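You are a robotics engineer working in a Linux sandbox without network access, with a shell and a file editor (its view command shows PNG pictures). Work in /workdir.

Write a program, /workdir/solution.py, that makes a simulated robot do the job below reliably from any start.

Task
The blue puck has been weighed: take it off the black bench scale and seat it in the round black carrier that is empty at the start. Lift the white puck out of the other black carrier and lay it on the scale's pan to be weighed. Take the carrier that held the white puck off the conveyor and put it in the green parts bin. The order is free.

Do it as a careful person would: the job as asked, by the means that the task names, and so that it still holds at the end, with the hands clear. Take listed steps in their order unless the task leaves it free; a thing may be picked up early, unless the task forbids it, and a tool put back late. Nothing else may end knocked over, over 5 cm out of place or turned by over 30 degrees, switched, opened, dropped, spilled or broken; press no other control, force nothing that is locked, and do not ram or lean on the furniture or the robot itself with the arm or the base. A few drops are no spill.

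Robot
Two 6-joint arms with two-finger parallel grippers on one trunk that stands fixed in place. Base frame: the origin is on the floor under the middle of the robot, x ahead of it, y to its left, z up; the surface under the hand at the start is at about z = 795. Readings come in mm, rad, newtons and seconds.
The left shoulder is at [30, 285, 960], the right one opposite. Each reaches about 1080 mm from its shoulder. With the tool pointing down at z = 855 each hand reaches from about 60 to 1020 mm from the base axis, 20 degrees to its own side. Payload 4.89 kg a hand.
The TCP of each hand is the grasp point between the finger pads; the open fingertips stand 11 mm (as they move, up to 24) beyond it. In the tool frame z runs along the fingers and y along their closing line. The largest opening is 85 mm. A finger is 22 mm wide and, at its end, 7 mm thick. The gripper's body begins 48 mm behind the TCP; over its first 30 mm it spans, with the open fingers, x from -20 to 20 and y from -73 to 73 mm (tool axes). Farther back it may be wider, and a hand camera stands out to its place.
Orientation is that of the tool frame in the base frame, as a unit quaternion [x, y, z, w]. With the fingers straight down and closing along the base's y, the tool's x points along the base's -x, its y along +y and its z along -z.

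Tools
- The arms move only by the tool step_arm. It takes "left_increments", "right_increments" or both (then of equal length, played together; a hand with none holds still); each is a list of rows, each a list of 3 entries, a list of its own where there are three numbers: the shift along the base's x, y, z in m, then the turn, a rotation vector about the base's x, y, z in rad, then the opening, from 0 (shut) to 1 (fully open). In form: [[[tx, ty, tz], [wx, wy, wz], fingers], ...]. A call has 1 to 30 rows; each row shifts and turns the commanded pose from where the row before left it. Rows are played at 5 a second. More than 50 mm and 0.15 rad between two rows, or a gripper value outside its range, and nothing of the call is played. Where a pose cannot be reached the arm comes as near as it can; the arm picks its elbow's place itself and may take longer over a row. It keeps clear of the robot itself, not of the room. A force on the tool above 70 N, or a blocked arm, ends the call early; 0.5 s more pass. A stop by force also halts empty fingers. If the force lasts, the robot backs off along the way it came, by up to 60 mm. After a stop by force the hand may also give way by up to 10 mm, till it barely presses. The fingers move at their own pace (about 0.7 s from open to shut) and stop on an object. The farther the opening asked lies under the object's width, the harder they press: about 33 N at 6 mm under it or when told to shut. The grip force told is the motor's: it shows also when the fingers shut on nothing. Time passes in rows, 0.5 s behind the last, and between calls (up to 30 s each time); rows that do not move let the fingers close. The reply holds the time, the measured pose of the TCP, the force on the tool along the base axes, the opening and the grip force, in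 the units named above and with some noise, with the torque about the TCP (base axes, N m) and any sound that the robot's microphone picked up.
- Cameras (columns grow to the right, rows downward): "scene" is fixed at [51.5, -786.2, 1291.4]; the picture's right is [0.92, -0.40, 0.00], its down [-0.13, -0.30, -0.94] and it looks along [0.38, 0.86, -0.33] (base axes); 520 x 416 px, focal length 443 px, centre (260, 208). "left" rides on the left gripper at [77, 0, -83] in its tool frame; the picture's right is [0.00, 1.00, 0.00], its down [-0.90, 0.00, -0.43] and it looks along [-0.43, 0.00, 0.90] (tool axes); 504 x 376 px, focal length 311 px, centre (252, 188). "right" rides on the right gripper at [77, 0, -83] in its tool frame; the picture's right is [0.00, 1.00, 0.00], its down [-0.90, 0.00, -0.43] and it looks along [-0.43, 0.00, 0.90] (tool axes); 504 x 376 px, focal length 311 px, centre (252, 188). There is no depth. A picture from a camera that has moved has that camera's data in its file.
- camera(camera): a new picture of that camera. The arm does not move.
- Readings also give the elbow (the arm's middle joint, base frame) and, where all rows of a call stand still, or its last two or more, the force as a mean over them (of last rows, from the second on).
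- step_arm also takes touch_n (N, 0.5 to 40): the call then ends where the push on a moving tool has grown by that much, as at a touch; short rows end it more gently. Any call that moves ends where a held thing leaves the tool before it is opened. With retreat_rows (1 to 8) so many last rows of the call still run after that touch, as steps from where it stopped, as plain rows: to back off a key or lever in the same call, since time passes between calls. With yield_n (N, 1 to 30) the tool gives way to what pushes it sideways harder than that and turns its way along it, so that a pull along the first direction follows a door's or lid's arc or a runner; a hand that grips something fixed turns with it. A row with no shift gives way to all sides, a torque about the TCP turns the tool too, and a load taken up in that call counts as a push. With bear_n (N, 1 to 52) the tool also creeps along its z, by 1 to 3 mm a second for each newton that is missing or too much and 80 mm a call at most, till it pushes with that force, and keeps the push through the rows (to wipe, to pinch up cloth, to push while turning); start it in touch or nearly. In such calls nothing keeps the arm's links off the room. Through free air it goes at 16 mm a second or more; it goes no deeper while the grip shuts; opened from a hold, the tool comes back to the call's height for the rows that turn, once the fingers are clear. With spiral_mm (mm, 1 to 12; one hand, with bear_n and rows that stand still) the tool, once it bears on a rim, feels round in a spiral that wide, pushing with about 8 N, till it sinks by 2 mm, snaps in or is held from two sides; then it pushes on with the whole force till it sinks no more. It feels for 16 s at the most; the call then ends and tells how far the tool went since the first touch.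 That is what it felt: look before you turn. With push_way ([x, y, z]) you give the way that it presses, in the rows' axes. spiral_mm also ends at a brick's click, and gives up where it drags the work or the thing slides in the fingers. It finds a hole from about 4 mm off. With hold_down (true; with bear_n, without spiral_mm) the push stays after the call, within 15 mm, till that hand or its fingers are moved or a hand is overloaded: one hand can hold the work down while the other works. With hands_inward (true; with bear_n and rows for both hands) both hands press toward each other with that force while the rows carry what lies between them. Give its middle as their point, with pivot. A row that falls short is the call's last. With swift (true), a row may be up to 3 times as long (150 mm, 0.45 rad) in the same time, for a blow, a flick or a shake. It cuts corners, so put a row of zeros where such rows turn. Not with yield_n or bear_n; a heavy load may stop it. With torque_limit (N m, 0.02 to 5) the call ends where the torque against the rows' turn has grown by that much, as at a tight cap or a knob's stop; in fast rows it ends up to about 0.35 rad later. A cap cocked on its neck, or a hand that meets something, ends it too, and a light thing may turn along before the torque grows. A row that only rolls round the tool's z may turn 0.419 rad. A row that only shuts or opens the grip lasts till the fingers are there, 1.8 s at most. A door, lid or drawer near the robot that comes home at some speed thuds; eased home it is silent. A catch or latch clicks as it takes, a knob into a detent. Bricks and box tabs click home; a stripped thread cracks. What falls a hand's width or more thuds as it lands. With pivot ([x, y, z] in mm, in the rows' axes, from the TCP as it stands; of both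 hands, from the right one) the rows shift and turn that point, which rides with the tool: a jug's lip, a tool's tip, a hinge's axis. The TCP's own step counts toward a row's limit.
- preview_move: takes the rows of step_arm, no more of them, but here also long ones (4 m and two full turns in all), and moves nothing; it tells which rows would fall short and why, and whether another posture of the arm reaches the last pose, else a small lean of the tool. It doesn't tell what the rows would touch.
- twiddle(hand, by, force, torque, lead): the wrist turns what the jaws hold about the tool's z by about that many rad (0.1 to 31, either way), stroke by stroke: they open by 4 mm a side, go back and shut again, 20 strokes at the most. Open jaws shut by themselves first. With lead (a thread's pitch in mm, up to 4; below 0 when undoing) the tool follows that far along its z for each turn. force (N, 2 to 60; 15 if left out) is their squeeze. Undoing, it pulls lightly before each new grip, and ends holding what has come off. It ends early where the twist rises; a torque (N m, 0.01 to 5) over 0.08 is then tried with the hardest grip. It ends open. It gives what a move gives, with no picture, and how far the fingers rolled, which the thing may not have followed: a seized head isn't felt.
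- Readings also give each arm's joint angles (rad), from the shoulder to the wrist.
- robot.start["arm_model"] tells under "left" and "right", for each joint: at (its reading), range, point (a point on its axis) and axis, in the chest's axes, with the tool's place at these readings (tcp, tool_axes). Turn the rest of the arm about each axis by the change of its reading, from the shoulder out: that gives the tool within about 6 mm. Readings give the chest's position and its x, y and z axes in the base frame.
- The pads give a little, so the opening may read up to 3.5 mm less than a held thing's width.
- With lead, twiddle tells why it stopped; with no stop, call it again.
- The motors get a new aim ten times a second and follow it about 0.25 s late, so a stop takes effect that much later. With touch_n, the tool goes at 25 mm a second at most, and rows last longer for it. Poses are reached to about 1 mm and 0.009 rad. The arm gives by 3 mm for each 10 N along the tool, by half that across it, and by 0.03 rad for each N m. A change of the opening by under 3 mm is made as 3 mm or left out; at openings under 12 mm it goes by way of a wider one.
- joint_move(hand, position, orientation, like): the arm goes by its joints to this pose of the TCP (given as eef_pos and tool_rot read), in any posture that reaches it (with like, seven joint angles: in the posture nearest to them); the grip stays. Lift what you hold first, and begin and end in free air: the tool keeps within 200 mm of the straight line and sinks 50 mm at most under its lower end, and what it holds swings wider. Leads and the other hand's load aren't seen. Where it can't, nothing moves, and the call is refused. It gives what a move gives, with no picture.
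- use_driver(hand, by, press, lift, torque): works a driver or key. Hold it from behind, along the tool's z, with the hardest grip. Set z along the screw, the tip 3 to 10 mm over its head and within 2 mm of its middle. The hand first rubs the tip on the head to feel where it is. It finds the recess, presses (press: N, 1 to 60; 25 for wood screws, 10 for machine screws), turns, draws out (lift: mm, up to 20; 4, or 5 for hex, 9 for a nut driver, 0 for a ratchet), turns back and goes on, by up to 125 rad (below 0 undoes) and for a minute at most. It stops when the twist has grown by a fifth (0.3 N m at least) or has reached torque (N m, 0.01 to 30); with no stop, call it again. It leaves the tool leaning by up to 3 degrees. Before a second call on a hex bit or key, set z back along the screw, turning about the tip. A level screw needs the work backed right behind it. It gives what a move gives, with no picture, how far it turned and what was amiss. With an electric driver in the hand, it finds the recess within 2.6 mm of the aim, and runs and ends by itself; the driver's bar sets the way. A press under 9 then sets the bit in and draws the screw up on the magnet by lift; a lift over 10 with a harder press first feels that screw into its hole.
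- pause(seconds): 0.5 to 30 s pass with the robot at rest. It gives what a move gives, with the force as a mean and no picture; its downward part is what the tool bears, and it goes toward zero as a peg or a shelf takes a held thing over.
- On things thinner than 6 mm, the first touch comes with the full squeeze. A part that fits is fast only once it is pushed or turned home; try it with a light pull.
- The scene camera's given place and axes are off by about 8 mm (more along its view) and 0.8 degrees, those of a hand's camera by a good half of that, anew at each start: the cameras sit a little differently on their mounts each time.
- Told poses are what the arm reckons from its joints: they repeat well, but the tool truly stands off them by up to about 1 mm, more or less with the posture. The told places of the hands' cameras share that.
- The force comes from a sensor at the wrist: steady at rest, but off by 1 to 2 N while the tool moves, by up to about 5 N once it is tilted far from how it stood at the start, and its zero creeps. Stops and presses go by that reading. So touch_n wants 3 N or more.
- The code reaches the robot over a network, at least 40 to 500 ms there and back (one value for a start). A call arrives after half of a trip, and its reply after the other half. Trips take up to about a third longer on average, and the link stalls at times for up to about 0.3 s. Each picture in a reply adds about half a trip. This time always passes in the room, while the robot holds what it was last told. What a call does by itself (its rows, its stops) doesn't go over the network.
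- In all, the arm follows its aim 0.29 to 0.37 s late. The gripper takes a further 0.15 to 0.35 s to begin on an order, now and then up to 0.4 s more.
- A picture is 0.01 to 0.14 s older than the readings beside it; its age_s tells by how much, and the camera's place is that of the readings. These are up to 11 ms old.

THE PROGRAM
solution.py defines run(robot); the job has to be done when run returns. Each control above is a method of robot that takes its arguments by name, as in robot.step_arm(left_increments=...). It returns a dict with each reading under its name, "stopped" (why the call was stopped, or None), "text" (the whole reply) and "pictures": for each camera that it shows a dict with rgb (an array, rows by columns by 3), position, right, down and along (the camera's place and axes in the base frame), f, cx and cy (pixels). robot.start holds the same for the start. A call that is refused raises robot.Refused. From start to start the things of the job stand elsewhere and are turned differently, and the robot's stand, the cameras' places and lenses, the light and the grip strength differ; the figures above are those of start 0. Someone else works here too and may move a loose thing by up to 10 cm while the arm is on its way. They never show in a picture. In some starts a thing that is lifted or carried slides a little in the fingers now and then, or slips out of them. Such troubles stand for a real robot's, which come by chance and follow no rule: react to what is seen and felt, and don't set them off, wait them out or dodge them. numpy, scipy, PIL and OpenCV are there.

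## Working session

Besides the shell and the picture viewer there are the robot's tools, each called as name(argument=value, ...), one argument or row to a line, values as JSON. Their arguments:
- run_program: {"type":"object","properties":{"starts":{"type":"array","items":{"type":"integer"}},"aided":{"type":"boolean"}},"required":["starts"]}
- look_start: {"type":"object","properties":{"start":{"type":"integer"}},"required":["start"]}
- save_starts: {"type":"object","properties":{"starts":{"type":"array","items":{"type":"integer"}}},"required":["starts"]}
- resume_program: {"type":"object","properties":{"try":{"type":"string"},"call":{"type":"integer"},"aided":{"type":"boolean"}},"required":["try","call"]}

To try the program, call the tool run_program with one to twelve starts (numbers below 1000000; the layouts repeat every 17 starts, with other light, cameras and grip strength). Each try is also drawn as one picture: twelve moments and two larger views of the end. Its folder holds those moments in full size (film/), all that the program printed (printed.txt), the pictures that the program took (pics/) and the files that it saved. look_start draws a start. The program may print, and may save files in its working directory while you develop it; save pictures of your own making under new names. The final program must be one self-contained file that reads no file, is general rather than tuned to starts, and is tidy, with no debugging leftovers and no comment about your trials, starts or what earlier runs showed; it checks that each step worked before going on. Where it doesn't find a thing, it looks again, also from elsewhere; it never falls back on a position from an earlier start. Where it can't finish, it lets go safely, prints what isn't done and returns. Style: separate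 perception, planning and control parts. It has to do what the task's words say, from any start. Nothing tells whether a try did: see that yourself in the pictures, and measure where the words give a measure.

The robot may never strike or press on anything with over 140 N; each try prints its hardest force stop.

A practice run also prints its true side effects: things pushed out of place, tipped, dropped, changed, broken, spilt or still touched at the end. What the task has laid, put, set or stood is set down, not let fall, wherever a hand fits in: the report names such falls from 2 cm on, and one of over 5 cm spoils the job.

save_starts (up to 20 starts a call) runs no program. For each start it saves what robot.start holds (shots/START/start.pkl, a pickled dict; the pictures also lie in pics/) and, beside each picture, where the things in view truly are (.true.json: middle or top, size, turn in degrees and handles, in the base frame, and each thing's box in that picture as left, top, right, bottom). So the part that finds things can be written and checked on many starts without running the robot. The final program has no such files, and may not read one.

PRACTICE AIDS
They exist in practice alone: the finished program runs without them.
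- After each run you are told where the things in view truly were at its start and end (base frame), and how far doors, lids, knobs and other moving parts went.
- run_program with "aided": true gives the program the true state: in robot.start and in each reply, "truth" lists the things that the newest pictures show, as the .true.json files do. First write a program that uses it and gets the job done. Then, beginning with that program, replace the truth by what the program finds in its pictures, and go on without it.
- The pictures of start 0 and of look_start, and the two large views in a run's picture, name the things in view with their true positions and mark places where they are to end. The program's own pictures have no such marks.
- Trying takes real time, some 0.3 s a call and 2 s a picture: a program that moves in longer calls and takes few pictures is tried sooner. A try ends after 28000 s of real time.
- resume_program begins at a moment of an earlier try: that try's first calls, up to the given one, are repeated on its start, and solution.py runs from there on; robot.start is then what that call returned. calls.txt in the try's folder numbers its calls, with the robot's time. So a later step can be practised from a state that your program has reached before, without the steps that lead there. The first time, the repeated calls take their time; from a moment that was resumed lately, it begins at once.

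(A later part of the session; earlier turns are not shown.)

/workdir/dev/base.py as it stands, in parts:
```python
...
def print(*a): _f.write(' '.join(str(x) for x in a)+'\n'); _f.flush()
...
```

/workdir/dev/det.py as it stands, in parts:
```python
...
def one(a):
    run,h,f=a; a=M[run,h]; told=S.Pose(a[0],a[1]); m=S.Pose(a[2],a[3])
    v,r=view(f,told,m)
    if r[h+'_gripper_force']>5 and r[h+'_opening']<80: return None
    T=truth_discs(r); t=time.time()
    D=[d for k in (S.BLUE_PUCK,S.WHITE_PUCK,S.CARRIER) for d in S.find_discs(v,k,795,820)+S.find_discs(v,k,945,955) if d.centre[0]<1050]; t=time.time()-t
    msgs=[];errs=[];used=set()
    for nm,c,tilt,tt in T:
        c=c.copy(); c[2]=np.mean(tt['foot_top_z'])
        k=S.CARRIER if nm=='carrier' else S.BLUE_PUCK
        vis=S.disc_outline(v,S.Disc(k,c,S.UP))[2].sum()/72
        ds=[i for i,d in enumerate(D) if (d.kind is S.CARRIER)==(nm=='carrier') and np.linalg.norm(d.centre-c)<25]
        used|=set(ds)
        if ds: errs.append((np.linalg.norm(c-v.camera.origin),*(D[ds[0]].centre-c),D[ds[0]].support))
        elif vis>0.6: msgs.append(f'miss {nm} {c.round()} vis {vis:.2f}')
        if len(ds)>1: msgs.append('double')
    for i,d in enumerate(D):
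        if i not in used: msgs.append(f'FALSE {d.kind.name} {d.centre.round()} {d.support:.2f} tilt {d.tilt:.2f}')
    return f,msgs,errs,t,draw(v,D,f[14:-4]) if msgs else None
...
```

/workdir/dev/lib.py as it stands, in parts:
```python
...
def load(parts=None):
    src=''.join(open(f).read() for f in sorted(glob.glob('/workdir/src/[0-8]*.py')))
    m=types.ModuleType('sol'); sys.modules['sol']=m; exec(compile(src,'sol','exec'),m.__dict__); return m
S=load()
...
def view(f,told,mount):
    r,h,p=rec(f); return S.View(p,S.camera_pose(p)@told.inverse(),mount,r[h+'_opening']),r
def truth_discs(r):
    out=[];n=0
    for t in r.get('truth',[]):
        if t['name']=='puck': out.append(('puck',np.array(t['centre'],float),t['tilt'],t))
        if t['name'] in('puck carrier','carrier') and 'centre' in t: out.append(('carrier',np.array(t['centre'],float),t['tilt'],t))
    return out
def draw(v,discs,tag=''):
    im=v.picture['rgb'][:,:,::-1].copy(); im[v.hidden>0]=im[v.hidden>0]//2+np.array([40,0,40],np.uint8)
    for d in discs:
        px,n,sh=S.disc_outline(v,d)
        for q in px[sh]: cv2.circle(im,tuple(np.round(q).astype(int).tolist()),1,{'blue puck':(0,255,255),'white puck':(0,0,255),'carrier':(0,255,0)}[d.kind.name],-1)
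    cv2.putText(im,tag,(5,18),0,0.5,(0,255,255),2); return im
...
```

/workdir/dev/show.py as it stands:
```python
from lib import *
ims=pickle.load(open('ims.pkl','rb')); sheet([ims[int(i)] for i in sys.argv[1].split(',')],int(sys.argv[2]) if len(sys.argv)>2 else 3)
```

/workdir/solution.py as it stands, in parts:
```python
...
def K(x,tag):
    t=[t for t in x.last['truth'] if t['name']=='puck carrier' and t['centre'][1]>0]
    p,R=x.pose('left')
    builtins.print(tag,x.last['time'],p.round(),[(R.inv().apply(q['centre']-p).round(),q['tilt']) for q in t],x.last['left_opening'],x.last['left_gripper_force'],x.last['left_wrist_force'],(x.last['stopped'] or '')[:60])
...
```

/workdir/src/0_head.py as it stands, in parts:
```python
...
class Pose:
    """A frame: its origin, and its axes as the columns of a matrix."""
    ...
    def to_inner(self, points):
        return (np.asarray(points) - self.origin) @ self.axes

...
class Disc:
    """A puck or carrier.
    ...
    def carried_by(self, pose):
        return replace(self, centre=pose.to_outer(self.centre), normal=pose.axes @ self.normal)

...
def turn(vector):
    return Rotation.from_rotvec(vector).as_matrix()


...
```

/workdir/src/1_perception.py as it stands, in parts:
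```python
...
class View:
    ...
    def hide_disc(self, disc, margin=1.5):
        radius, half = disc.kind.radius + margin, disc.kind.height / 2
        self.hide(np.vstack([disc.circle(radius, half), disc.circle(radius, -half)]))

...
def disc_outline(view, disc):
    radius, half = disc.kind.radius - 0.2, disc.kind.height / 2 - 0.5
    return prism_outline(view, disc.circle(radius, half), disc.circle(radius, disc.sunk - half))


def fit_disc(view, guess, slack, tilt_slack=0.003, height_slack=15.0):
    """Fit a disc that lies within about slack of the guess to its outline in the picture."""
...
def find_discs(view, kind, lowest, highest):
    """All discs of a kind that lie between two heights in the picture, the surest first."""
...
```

```bash
cd /workdir/dev && python3 - <<'EOF'
s=open('det.py').read()
s=s.replace("for d in S.find_discs(v,k)]","for d in S.find_discs(v,k,795,820)+S.find_discs(v,k,945,955) if d.centre[0]<1050]")
open('det.py','w').write(s)
s=open('lib.py').read()
s=s.replace("t['name']=='puck carrier'","t['name'] in('puck carrier','carrier') and 'centre' in t")
open('lib.py','w').write(s)
EOF
python3 -c "
import pickle
print([t for t in pickle.load(open('/workdir/runs/005_start5/p01_right.pkl','rb'))['truth'] if 'carrier' in t['name']])"
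time python3 det.py 2>&1 | cut -c1-200
```

```text
[{'name': 'carrier', 'top': [688.0, -290.0, 803.0], 'size': [79.0, 79.0], 'yaw': 123.0}, {'name': 'puck carrier', 'centre': [896.0, 164.0, 952.0], 'size': [100.0, 100.0, 13.0], 'yaw': -90.0, 'tilt': 0, 'foot_top_z': [945.0, 958.0]}]
sol:426: RuntimeWarning: All-NaN axis encountered
0 004_start0/p00_left ['miss carrier [796. 114. 952.] vis 0.74', 'FALSE white puck [951.  64. 844.] 0.56 tilt 0.32']
1 004_start0/p09_left ['miss carrier [796. 114. 952.] vis 1.00']
2 004_start0/p24_left ['FALSE white puck [ 622. -105.  799.] 1.00 tilt 0.24']
3 004_start0/p01_right ['FALSE blue puck [1000. -405.  808.] 0.67 tilt 0.54']
4 004_start1/p09_left ['miss carrier [846. 214. 952.] vis 1.00', 'FALSE white puck [783. 358. 800.] 0.54 tilt 0.66']
5 004_start2/p09_left ['miss carrier [846. 114. 952.] vis 1.00']
6 004_start2/p01_right ['FALSE carrier [ 621. -356.  794.] 1.00 tilt 0.00']
7 005_start10/p00_left ['miss carrier [846. 114. 952.] vis 0.90', 'FALSE white puck [1025.   36.  831.] 0.60 tilt 0.27']
8 005_start10/p09_left ['miss carrier [846. 114. 952.] vis 1.00']
9 005_start3/p09_left ['miss carrier [846. 164. 952.] vis 1.00']
10 005_start4/p00_left ['FALSE white puck [1004.  201.  842.] 0.53 tilt 0.22']
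11 005_start4/p09_left ['miss carrier [846. 214. 952.] vis 1.00', 'FALSE white puck [ 947. -310.  809.] 0.58 tilt 0.26']
12 005_start4/p16_left ['FALSE white puck [605. 475. 819.] 0.53 tilt 0.50']
13 005_start5/p09_left ['miss carrier [896. 164. 952.] vis 1.00']
14 005_start5/p01_right ['FALSE carrier [ 692. -297.  794.] 1.00 tilt 0.00']
15 005_start6/p09_left ['miss carrier [896. 164. 952.] vis 1.00']
16 005_start6/p01_right ['FALSE carrier [ 613. -273.  794.] 1.00 tilt 0.00']
17 005_start7/p00_left ['miss carrier [846. 214. 952.] vis 1.00']
18 005_start7/p09_left ['miss carrier [846. 214. 952.] vis 1.00']
19 005_start8/p09_left ['miss carrier [846. 164. 952.] vis 1.00']
20 005_start8/p01_right ['FALSE blue puck [1004. -341.  834.] 0.71 tilt 0.54', 'FALSE carrier [ 576. -272.  796.] 1.00 tilt 0.00']
21 005_start9/p00_left ['miss carrier [846. 114. 952.] vis 0.75', 'FALSE white puck [1003.   76.  846.] 0.56 tilt 0.25']
22 005_start9/p09_left ['miss carrier [846. 114. 952.] vis 1.00']
23 005_start9/p01_right ['FALSE carrier [ 523. -399.  798.] 1.00 tilt 0.00']
157 228 time 1.3225728645446195
0 170 45 [ 0.33 -0.02 -0.23  0.88] [0.46 0.33 0.58 0.12] [1.1 1.  1.4 1. ]
170 260 78 [ 0.16 -0.01 -0.07  0.97] [0.69 0.51 0.5  0.05] [2.  1.4 1.3 1. ]
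260 400 41 [ 0.52 -0.03 -0.21  0.98] [1.68 1.02 2.2  0.08] [7.1 2.5 7.7 1. ]
400 900 64 [ 1.75 -0.77 -1.76  0.96] [4.01 2.81 4.11 0.07] [14.6 12.8 15.1  1. ]
real	1m45.751s
user	3m26.975s
sys	0m0.931s
```

```bash
cd /workdir/dev && cat > held.py <<'EOF'
from lib import *
from dataclasses import replace
M=pickle.load(open('calmounts.pkl','rb')); ims=[]
for (run,h),a in M.items():
    told=S.Pose(a[0],a[1]); m=S.Pose(a[2],a[3])
    for n in ((6,7) if h=='right' else (12,14,19,21)):
        v,r=view(f'/workdir/runs/{run}/p{n:02d}_{h}.pkl',told,m)
        if r[h+'_opening']<5: continue
        k=S.BLUE_PUCK if h=='right' else S.WHITE_PUCK if n<19 else S.CARRIER
        g=S.Disc(k,np.array([0,0,9.5]),-S.UP) if h=='right' else S.Disc(k,np.array([2,0,12.5]),S.turn([0,np.radians(-12),0])@-S.UP) if n<19 else S.Disc(k,np.array([0,-44.75,26.5]),-S.UP)
        g=g.carried_by(v.tool)
        d=S.fit_disc(v,g,6,0.15); d0=S.fit_disc(v,g,6,0.003)
        T=[(c,t) for nm,c,t,_ in truth_discs(r) if np.linalg.norm(c-d.centre)<25 and (nm=='carrier')==(k is S.CARRIER)]
        o=f'{run[4:]} {n} g{np.degrees(g.tilt):.0f} in tool {v.tool.to_inner(d.centre).round(1)} sup {d.support:.2f}/{d0.support:.2f} n {S.disc_outline(v,d)[2].sum()} tilt {np.degrees(d.tilt):.1f}'
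        if T: o+=f' true {T[0][1]} err {(d.centre-T[0][0]).round(1)} {(d0.centre-T[0][0]).round(1)}'
        D=[d]
        if h=='right':
            C=[t['top'] for t in r['truth'] if t['name']=='carrier']
            if C:
                v.hide_disc(d); C=np.array([*C[0][:2],801.5]); c=S.fit_disc(v,S.Disc(S.CARRIER,C+[2,2,0],S.UP),6,0.003,0.1); o+=f' CAR {(c.centre-C)[:2].round(1)} {c.support:.2f} {S.disc_outline(v,c)[2].sum()}'; v,_=view(f'/workdir/runs/{run}/p{n:02d}_{h}.pkl',told,m); D.append(c)
        print(o); ims.append(draw(v,D,f'{len(ims)} {run} {n}'))
pickle.dump(ims,open('ims.pkl','wb'))
EOF
python3 held.py
```

```text
start0 12 g24 in tool [ 3.  -0.3  8.1] sup 0.28/0.32 n 54 tilt 29.2 true 0 err [-1.8  0.3  4.5] [-1.   0.1  6. ]
start0 6 g0 in tool [-0.6  0.1  9.9] sup 0.98/0.96 n 54 tilt 0.9 true 0 err [ 0.9 -0.2 -1.1] [ 0.6 -0.2 -0.5] CAR [ 1.1 -0.1] 1.00 41
start0 7 g0 in tool [-0.5  0.1  9.8] sup 0.96/1.00 n 54 tilt 0.8 true 0 err [ 0.6  0.3 -0.5] [ 0.3  0.3 -0. ] CAR [ 0.7 -0.3] 0.91 35
start1 12 g24 in tool [ 2.4 -0.3 11. ] sup 0.27/0.24 n 55 tilt 28.2 true 0 err [-0.9 -0.6  0.5] [ 1.2 -0.1  0.9]
start1 14 g24 in tool [5.  0.2 5.6] sup 0.57/0.32 n 52 tilt 8.9 true 0 err [-3.8  0.2  9.2] [ 1.6 -0.1  0.4]
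start1 19 g0 in tool [ -0.8 -44.3  26.5] sup 0.93/0.93 n 46 tilt 0.2 true 0 err [ 0.5  0.6 -0.5] [ 0.6  0.6 -0.5]
start1 6 g0 in tool [-1.2 -0.1 10.5] sup 0.96/1.00 n 54 tilt 0.6 true 0 err [ 0.8 -0.2 -1.3] [ 0.7 -0.2 -1. ] CAR [ 0.4 -0.4] 0.98 42
start1 7 g0 in tool [-0.8 -0.  10.2] sup 0.91/0.94 n 53 tilt 0.6 true 0 err [ 1.2 -0.2 -0.8] [ 1.1 -0.2 -0.5] CAR [ 0.5 -0.4] 0.89 35
start2 12 g24 in tool [ 2.1 -0.7  6.1] sup 0.37/0.18 n 54 tilt 10.8 true 0 err [-1.6 -1.2  6.3] [ 2.2 -0.8 -1.4]
start2 14 g24 in tool [ 2.9  0.  13.2] sup 0.41/0.34 n 58 tilt 29.6 true 0 err [-0.2 -0.5  1.6] [ 0.9 -0.3  2.4]
start2 19 g0 in tool [ -0.4 -44.1  26.2] sup 0.93/0.93 n 45 tilt 0.4 true 0 err [ 0.5 -0.1  0. ] [ 0.5 -0.1 -0.1]
start2 21 g9 in tool [ -0.5 -44.1  26.2] sup 0.91/0.93 n 45 tilt 9.1 true 9 err [ 0.6 -0.3  0.3] [ 0.7 -0.3  0.1]
start2 6 g1 in tool [ 4.5 -0.3  0.7] sup 0.09/0.05 n 54 tilt 18.6 true 0 err [17.2 -0.4  9.4] [26.   1.9 -8.5] CAR [-0.1  0. ] 0.67 39
start2 7 g0 in tool [ 4.8  0.3 -0.4] sup 0.04/0.06 n 54 tilt 14.8 true 1 err [16.5  0.3 11.5] [25.3  2.8 -4.5] CAR [-3.7 -0.7] 0.59 37
start10 12 g24 in tool [ 2.2 -0.3 11.8] sup 0.44/0.25 n 54 tilt 27.8 true 0 err [-0.1 -0.4  1.2] [0.1 0.4 2.6]
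start10 14 g24 in tool [ 3.3  0.2 12.1] sup 0.47/0.35 n 56 tilt 29.2 true 0 err [-1.   0.6  1.6] [-1.6  0.5  3.9]
start10 19 g0 in tool [  0.1 -44.1  25.7] sup 0.91/0.91 n 44 tilt 0.5 true 0 err [-0.1 -0.1 -0.1] [-0.1 -0.  -0.1]
start10 21 g9 in tool [ -0.  -44.2  26. ] sup 0.86/0.82 n 44 tilt 9.3 true 9 err [0.4 0.1 0.1] [0.2 0.2 0.3]
start10 6 g0 in tool [ 0.1 -0.1  9.9] sup 1.00/1.00 n 53 tilt 0.1 true 0 err [ 0.5 -0.1 -0.1] [ 0.5 -0.2 -0.1] CAR [-0.  -0.6] 0.84 38
start10 7 g0 in tool [ 0.  -0.1 10.1] sup 0.92/0.96 n 53 tilt 0.4 true 0 err [ 0.1 -0.5 -0.6] [-0.  -0.6 -0.3] CAR [ 0.  -0.4] 0.89 35
start3 12 g24 in tool [ 1.4  0.6 11.5] sup 0.27/0.30 n 55 tilt 30.8 true 0 err [-0.4  0.2  1.2] [-1.2 -0.7  5.2]
start3 14 g24 in tool [-0.5 -1.7 12.1] sup 0.39/0.16 n 57 tilt 16.1 true 0 err [ 2.2 -1.5  1.3] [ 2.   0.1 -0.6]
start3 6 g0 in tool [-0.3 -0.  10.5] sup 1.00/0.94 n 54 tilt 0.5 true 0 err [ 0.2 -0.  -0.9] [-0.  -0.  -0.5] CAR [ 0.6 -0.1] 0.88 40
start3 7 g0 in tool [-0.3 -0.1 10.6] sup 0.91/0.93 n 54 tilt 0.8 true 0 err [ 0.9 -0.2 -1.4] [ 0.6 -0.2 -0.8] CAR [ 0.2 -0.2] 0.89 35
start4 12 g24 in tool [ 1.6 -0.1 14.5] sup 0.27/0.29 n 56 tilt 28.5 true 0 err [ 0.4 -0.2 -1.7] [0.5 0.2 0.7]
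start4 14 g24 in tool [ 1.9  0.  17.4] sup 0.38/0.29 n 56 tilt 24.9 true 0 err [ 1.1  0.4 -4.9] [ 1.8  0.6 -1.9]
start4 19 g0 in tool [  0.6 -44.   26.5] sup 0.91/0.91 n 46 tilt 0.5 true 0 err [-0.7 -0.2  0.4] [-0.7 -0.1  0.2]
start4 21 g9 in tool [ -1.4 -46.   25. ] sup 0.48/0.83 n 48 tilt 5.2 true 9 err [ 0.5 -2.5  2. ] [-0.2  0.   0.2]
start4 6 g0 in tool [-0.7  0.2 10.7] sup 0.96/1.00 n 53 tilt 0.5 true 0 err [ 0.5  0.1 -1.4] [ 0.4 -0.  -1.1] CAR [-0.2 -0.3] 0.87 39
start4 7 g0 in tool [-0.7  0.  10.7] sup 0.92/0.94 n 53 tilt 0.4 true 0 err [ 0.4 -0.  -0.8] [ 0.3 -0.1 -0.5] CAR [-0.1 -0.2] 0.89 35
start5 12 g24 in tool [ 1.3 -1.6  8.8] sup 0.35/0.26 n 55 tilt 11.3 true 0 err [-0.3 -1.8  4.2] [ 5.4 -1.8 -2.6]
start5 14 g24 in tool [2.2 0.  9.2] sup 0.59/0.19 n 56 tilt 2.0 true 0 err [-1.7 -0.7  3. ] [ 5.6 -1.8 -6.4]
start5 19 g0 in tool [ -0.7 -44.1  26.6] sup 0.98/0.98 n 45 tilt 0.5 true 0 err [-0.3  0.3 -0.4] [-0.3  0.4 -0.6]
start5 21 g9 in tool [ -0.7 -44.   26.6] sup 1.00/1.00 n 45 tilt 8.8 true 9 err [ 0.5 -1.1  0.1] [ 0.6 -1.1 -0.1]
start5 6 g0 in tool [-0.3  0.  10. ] sup 1.00/1.00 n 53 tilt 0.0 true 0 err [ 0.6 -0.2 -0.8] [ 0.7 -0.2 -0.9] CAR [ 0.2 -1. ] 0.88 40
start5 7 g0 in tool [-0.5  0.  10.2] sup 0.92/0.92 n 53 tilt 0.8 true 0 err [ 0.   0.1 -1.1] [-0.1 -0.1 -0.8] CAR [ 0.1 -0.5] 0.86 35
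start6 12 g24 in tool [2.  1.  9.8] sup 0.40/0.16 n 57 tilt 11.8 true 0 err [-0.3  1.2  4.3] [ 4.3  0.4 -4.3]
start6 14 g24 in tool [-0.8 -1.7 18.7] sup 0.35/0.23 n 60 tilt 28.7 true 0 err [ 4.9 -1.3 -4. ] [ 4.3 -0.4 -2.4]
start6 19 g0 in tool [ -0.7 -44.   26.8] sup 0.95/0.91 n 43 tilt 0.3 true 0 err [ 0.   0.3 -0.4] [ 0.   0.5 -0.7]
start6 6 g0 in tool [-0.9  0.1 13.2] sup 0.92/0.89 n 53 tilt 0.5 true 0 err [ 0.9  0.4 -0.1] [ 0.9  0.5 -0.2] CAR [1.2 0.3] 0.97 38
start6 7 g0 in tool [-1.2  0.1 14.3] sup 0.89/0.87 n 53 tilt 1.4 true 0 err [ 1.   0.6 -1.7] [ 0.7  0.6 -0.9] CAR [0.6 0.2] 0.86 35
start7 12 g24 in tool [ 0.2  1.4 17.1] sup 0.10/0.12 n 51 tilt 29.2
start7 6 g0 in tool [ 0.3 -0.  10.3] sup 1.00/0.98 n 53 tilt 0.7 true 0 err [ 0.1  0.3 -0.8] [ 0.   0.4 -0.5] CAR [-0.4  0.6] 0.84 38
start7 7 g0 in tool [ 0.3 -0.1 10.2] sup 0.96/0.96 n 53 tilt 0.8 true 0 err [-0.2  0.4 -1. ] [-0.3  0.6 -0.7] CAR [-0.4  0.5] 0.91 35
start8 12 g24 in tool [ 2.3  0.7 10.2] sup 0.54/0.16 n 56 tilt 3.9 true 0 err [-1.4  0.3  3.3] [ 8.2 -0.6 -6.6]
start8 14 g24 in tool [ 6.8 -0.1  7.2] sup 0.56/0.32 n 52 tilt 13.8 true 0 err [-6.  -0.3 13.6] [-1.4 -0.6  7.2]
start8 19 g0 in tool [ -0.6 -44.2  26.5] sup 0.94/0.91 n 47 tilt 0.5 true 0 err [-0.1  0.4  0.2] [-0.2  0.5  0.1]
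start8 21 g10 in tool [ -0.8 -44.2  26.6] sup 0.83/0.80 n 47 tilt 9.1 true 9 err [1.  0.  0.1] [1.  0.1 0. ]
start8 6 g0 in tool [ 0.2  0.1 10.6] sup 0.96/0.94 n 52 tilt 0.3 true 0 err [ 0.2  0.3 -0.6] [ 0.1  0.3 -0.4] CAR [ 0.2 -0.3] 0.95 37
start8 7 g0 in tool [ 0.2 -0.  10.7] sup 0.90/0.94 n 52 tilt 0.7 true 0 err [-0.2 -0.2 -0.9] [-0.3 -0.1 -0.6] CAR [-0.4 -0.1] 0.89 35
start9 12 g24 in tool [ 3.3  0.4 15.4] sup 0.30/0.19 n 57 tilt 24.4 true 0 err [ 0.1  0.4 -1.8] [ 1.4  0.1 -2.2]
start9 19 g1 in tool [ -1.3 -44.6  23.2] sup 0.74/0.89 n 45 tilt 5.9 true 0 err [0.2 2.5 2.3] [-0.2  0.8 -0.8]
start9 21 g9 in tool [  0.4 -44.1  26.5] sup 0.93/0.93 n 45 tilt 9.4 true 10 err [ 0.3  0.3 -0.6] [ 0.5  0.2 -0.6]
start9 6 g0 in tool [-0.7  0.1 11. ] sup 1.00/1.00 n 53 tilt 0.3 true 0 err [ 0.3  0.5 -1.6] [ 0.2  0.5 -1.4] CAR [-0.1 -0.2] 0.78 40
start9 7 g0 in tool [-0.7  0.1 11. ] sup 0.92/0.96 n 53 tilt 0.4 true 0 err [ 0.2  0.  -1. ] [ 0.1  0.1 -0.8] CAR [-0.2 -0.2] 0.91 35
```

```bash
cd /workdir/dev && sed -i 's/np.radians(-12)/np.radians(12)/; s/((6,7) if h==.right. else (12,14,19,21))/(() if h=="right" else (12,13,14))/' held.py && python3 held.py && python3 show.py 0,1,2,3,6,9,11,14,17,20,22,24 4
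```

```text
start0 12 g0 in tool [ 1.7  0.  12.6] sup 0.86/0.88 n 56 tilt 1.1 true 0 err [0.4 0.7 0.3] [ 1.1  0.6 -0.5]
start0 13 g0 in tool [-0.1 -2.8 19.7] sup 0.20/0.10 n 46 tilt 8.7
start1 12 g0 in tool [ 1.7 -0.  11.6] sup 0.82/0.76 n 55 tilt 1.1 true 0 err [-0.1 -0.3  0. ] [ 0.7 -0.2 -0.9]
start1 13 g0 in tool [ 3.1 -0.  15.4] sup 0.66/0.60 n 56 tilt 1.7 true 0 err [-0.1 -0.3  0.1] [ 0.6 -0.5 -0.7]
start1 14 g0 in tool [ 3.1 -0.  15.4] sup 0.89/0.85 n 55 tilt 1.0 true 0 err [ 0.  -0.1  0. ] [ 0.5 -0.2 -0.6]
start2 12 g0 in tool [ 1.9  0.  11.5] sup 0.91/0.87 n 55 tilt 1.2 true 0 err [-0.3 -0.5  0.9] [ 0.6 -0.5 -0.1]
start2 13 g0 in tool [ 3.6  0.2 15.8] sup 0.25/0.56 n 55 tilt 3.6 true 0 err [-0.   0.6 -1.3] [ 1.1  0.4 -0.7]
start2 14 g0 in tool [ 2.8  0.  15. ] sup 0.93/0.91 n 55 tilt 0.4 true 0 err [ 0.3 -0.5 -0.1] [ 0.6 -0.5 -0.4]
start10 12 g0 in tool [ 2.1 -0.  12.5] sup 0.87/0.87 n 54 tilt 1.3 true 0 err [ 0.1 -0.1  0.4] [ 0.8 -0.  -0.5]
start10 13 g0 in tool [ 1.9  0.  13. ] sup 0.73/0.76 n 55 tilt 1.7 true 0 err [-0.1  0.4 -0.2] [ 0.5  0.5 -1. ]
start10 14 g0 in tool [ 2.7  0.  14.1] sup 0.94/0.94 n 54 tilt 0.2 true 0 err [-0.   0.4 -0.2] [-0.   0.4 -0.3]
start3 12 g0 in tool [ 1.8 -0.  12.2] sup 0.82/0.84 n 56 tilt 1.2 true 0 err [-0.6 -0.4  0.5] [ 0.1 -0.4 -0.4]
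start3 13 g0 in tool [ 1.6  0.  12.7] sup 0.82/0.79 n 56 tilt 1.2 true 0 err [-0.  -0.1 -0.6] [ 0.6 -0.1 -1.2]
start3 14 g0 in tool [ 1.4  0.  13. ] sup 0.95/0.93 n 56 tilt 0.6 true 0 err [0.5 0.2 0. ] [ 0.8  0.3 -0.3]
start4 12 g0 in tool [ 2.2  0.  11.9] sup 0.85/0.75 n 55 tilt 1.7 true 0 err [-0.7  0.   0.7] [ 0.2  0.2 -0.6]
start4 13 g0 in tool [ 2.   0.1 12.3] sup 0.73/0.73 n 55 tilt 1.8 true 0 err [ 0.3 -0.1  0.4] [ 0.9  0.  -0.5]
start4 14 g0 in tool [ 1.8  0.  12.6] sup 0.95/0.84 n 55 tilt 1.0 true 0 err [ 0.2  0.4 -0.2] [ 0.7  0.6 -0.9]
start5 12 g0 in tool [ 1.7 -0.  12.3] sup 0.91/0.91 n 56 tilt 1.1 true 0 err [ 0.1 -0.2  0.7] [ 0.8 -0.2 -0.1]
start5 13 g0 in tool [ 1.4  0.  12.9] sup 0.66/0.68 n 56 tilt 1.3 true 0 err [-0.1 -0.  -0.7] [ 0.5 -0.  -1.2]
start5 14 g0 in tool [ 1.7 -0.  12.2] sup 0.82/0.88 n 56 tilt 1.0 true 0 err [-0.5 -0.7  0.2] [ 0.2 -0.7 -0.6]
start6 12 g0 in tool [ 2.3 -0.  12.8] sup 0.89/0.91 n 55 tilt 0.9 true 0 err [-0.   0.2  1.2] [0.6 0.2 0.4]
start6 13 g0 in tool [ 2.2  0.  13. ] sup 0.76/0.75 n 55 tilt 1.1 true 0 err [ 0.2 -0.2  0. ] [ 1.  -0.2 -0.8]
start6 14 g0 in tool [ 2.2 -0.1 13.1] sup 0.87/0.89 n 55 tilt 0.7 true 0 err [0.9 0.4 0.9] [1.4 0.4 0.3]
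start7 12 g0 in tool [10.7 -1.8 11.8] sup 0.32/0.12 n 56 tilt 24.3
start8 12 g0 in tool [ 1.1  0.  12.9] sup 0.86/0.91 n 56 tilt 0.5 true 0 err [ 0.3 -0.4  0.9] [ 0.5 -0.4  0.6]
start8 13 g0 in tool [ 1.6 -0.  15.4] sup 0.96/0.91 n 56 tilt 0.8 true 1 err [ 1.2 -0.4 -0.6] [ 0.6 -0.4  0. ]
start8 14 g0 in tool [ 6.2 -0.2 10. ] sup 0.51/0.28 n 53 tilt 9.3 true 0 err [-4.7 -0.3 11. ] [-5.8  0.3  9.9]
start9 12 g0 in tool [ 3.2  0.  12.5] sup 0.82/0.76 n 56 tilt 1.5 true 0 err [-0.5 -0.   1. ] [ 0.4  0.  -0.2]
start9 13 g0 in tool [ 6.8 -1.8  3. ] sup 0.13/0.09 n 46 tilt 4.6
```

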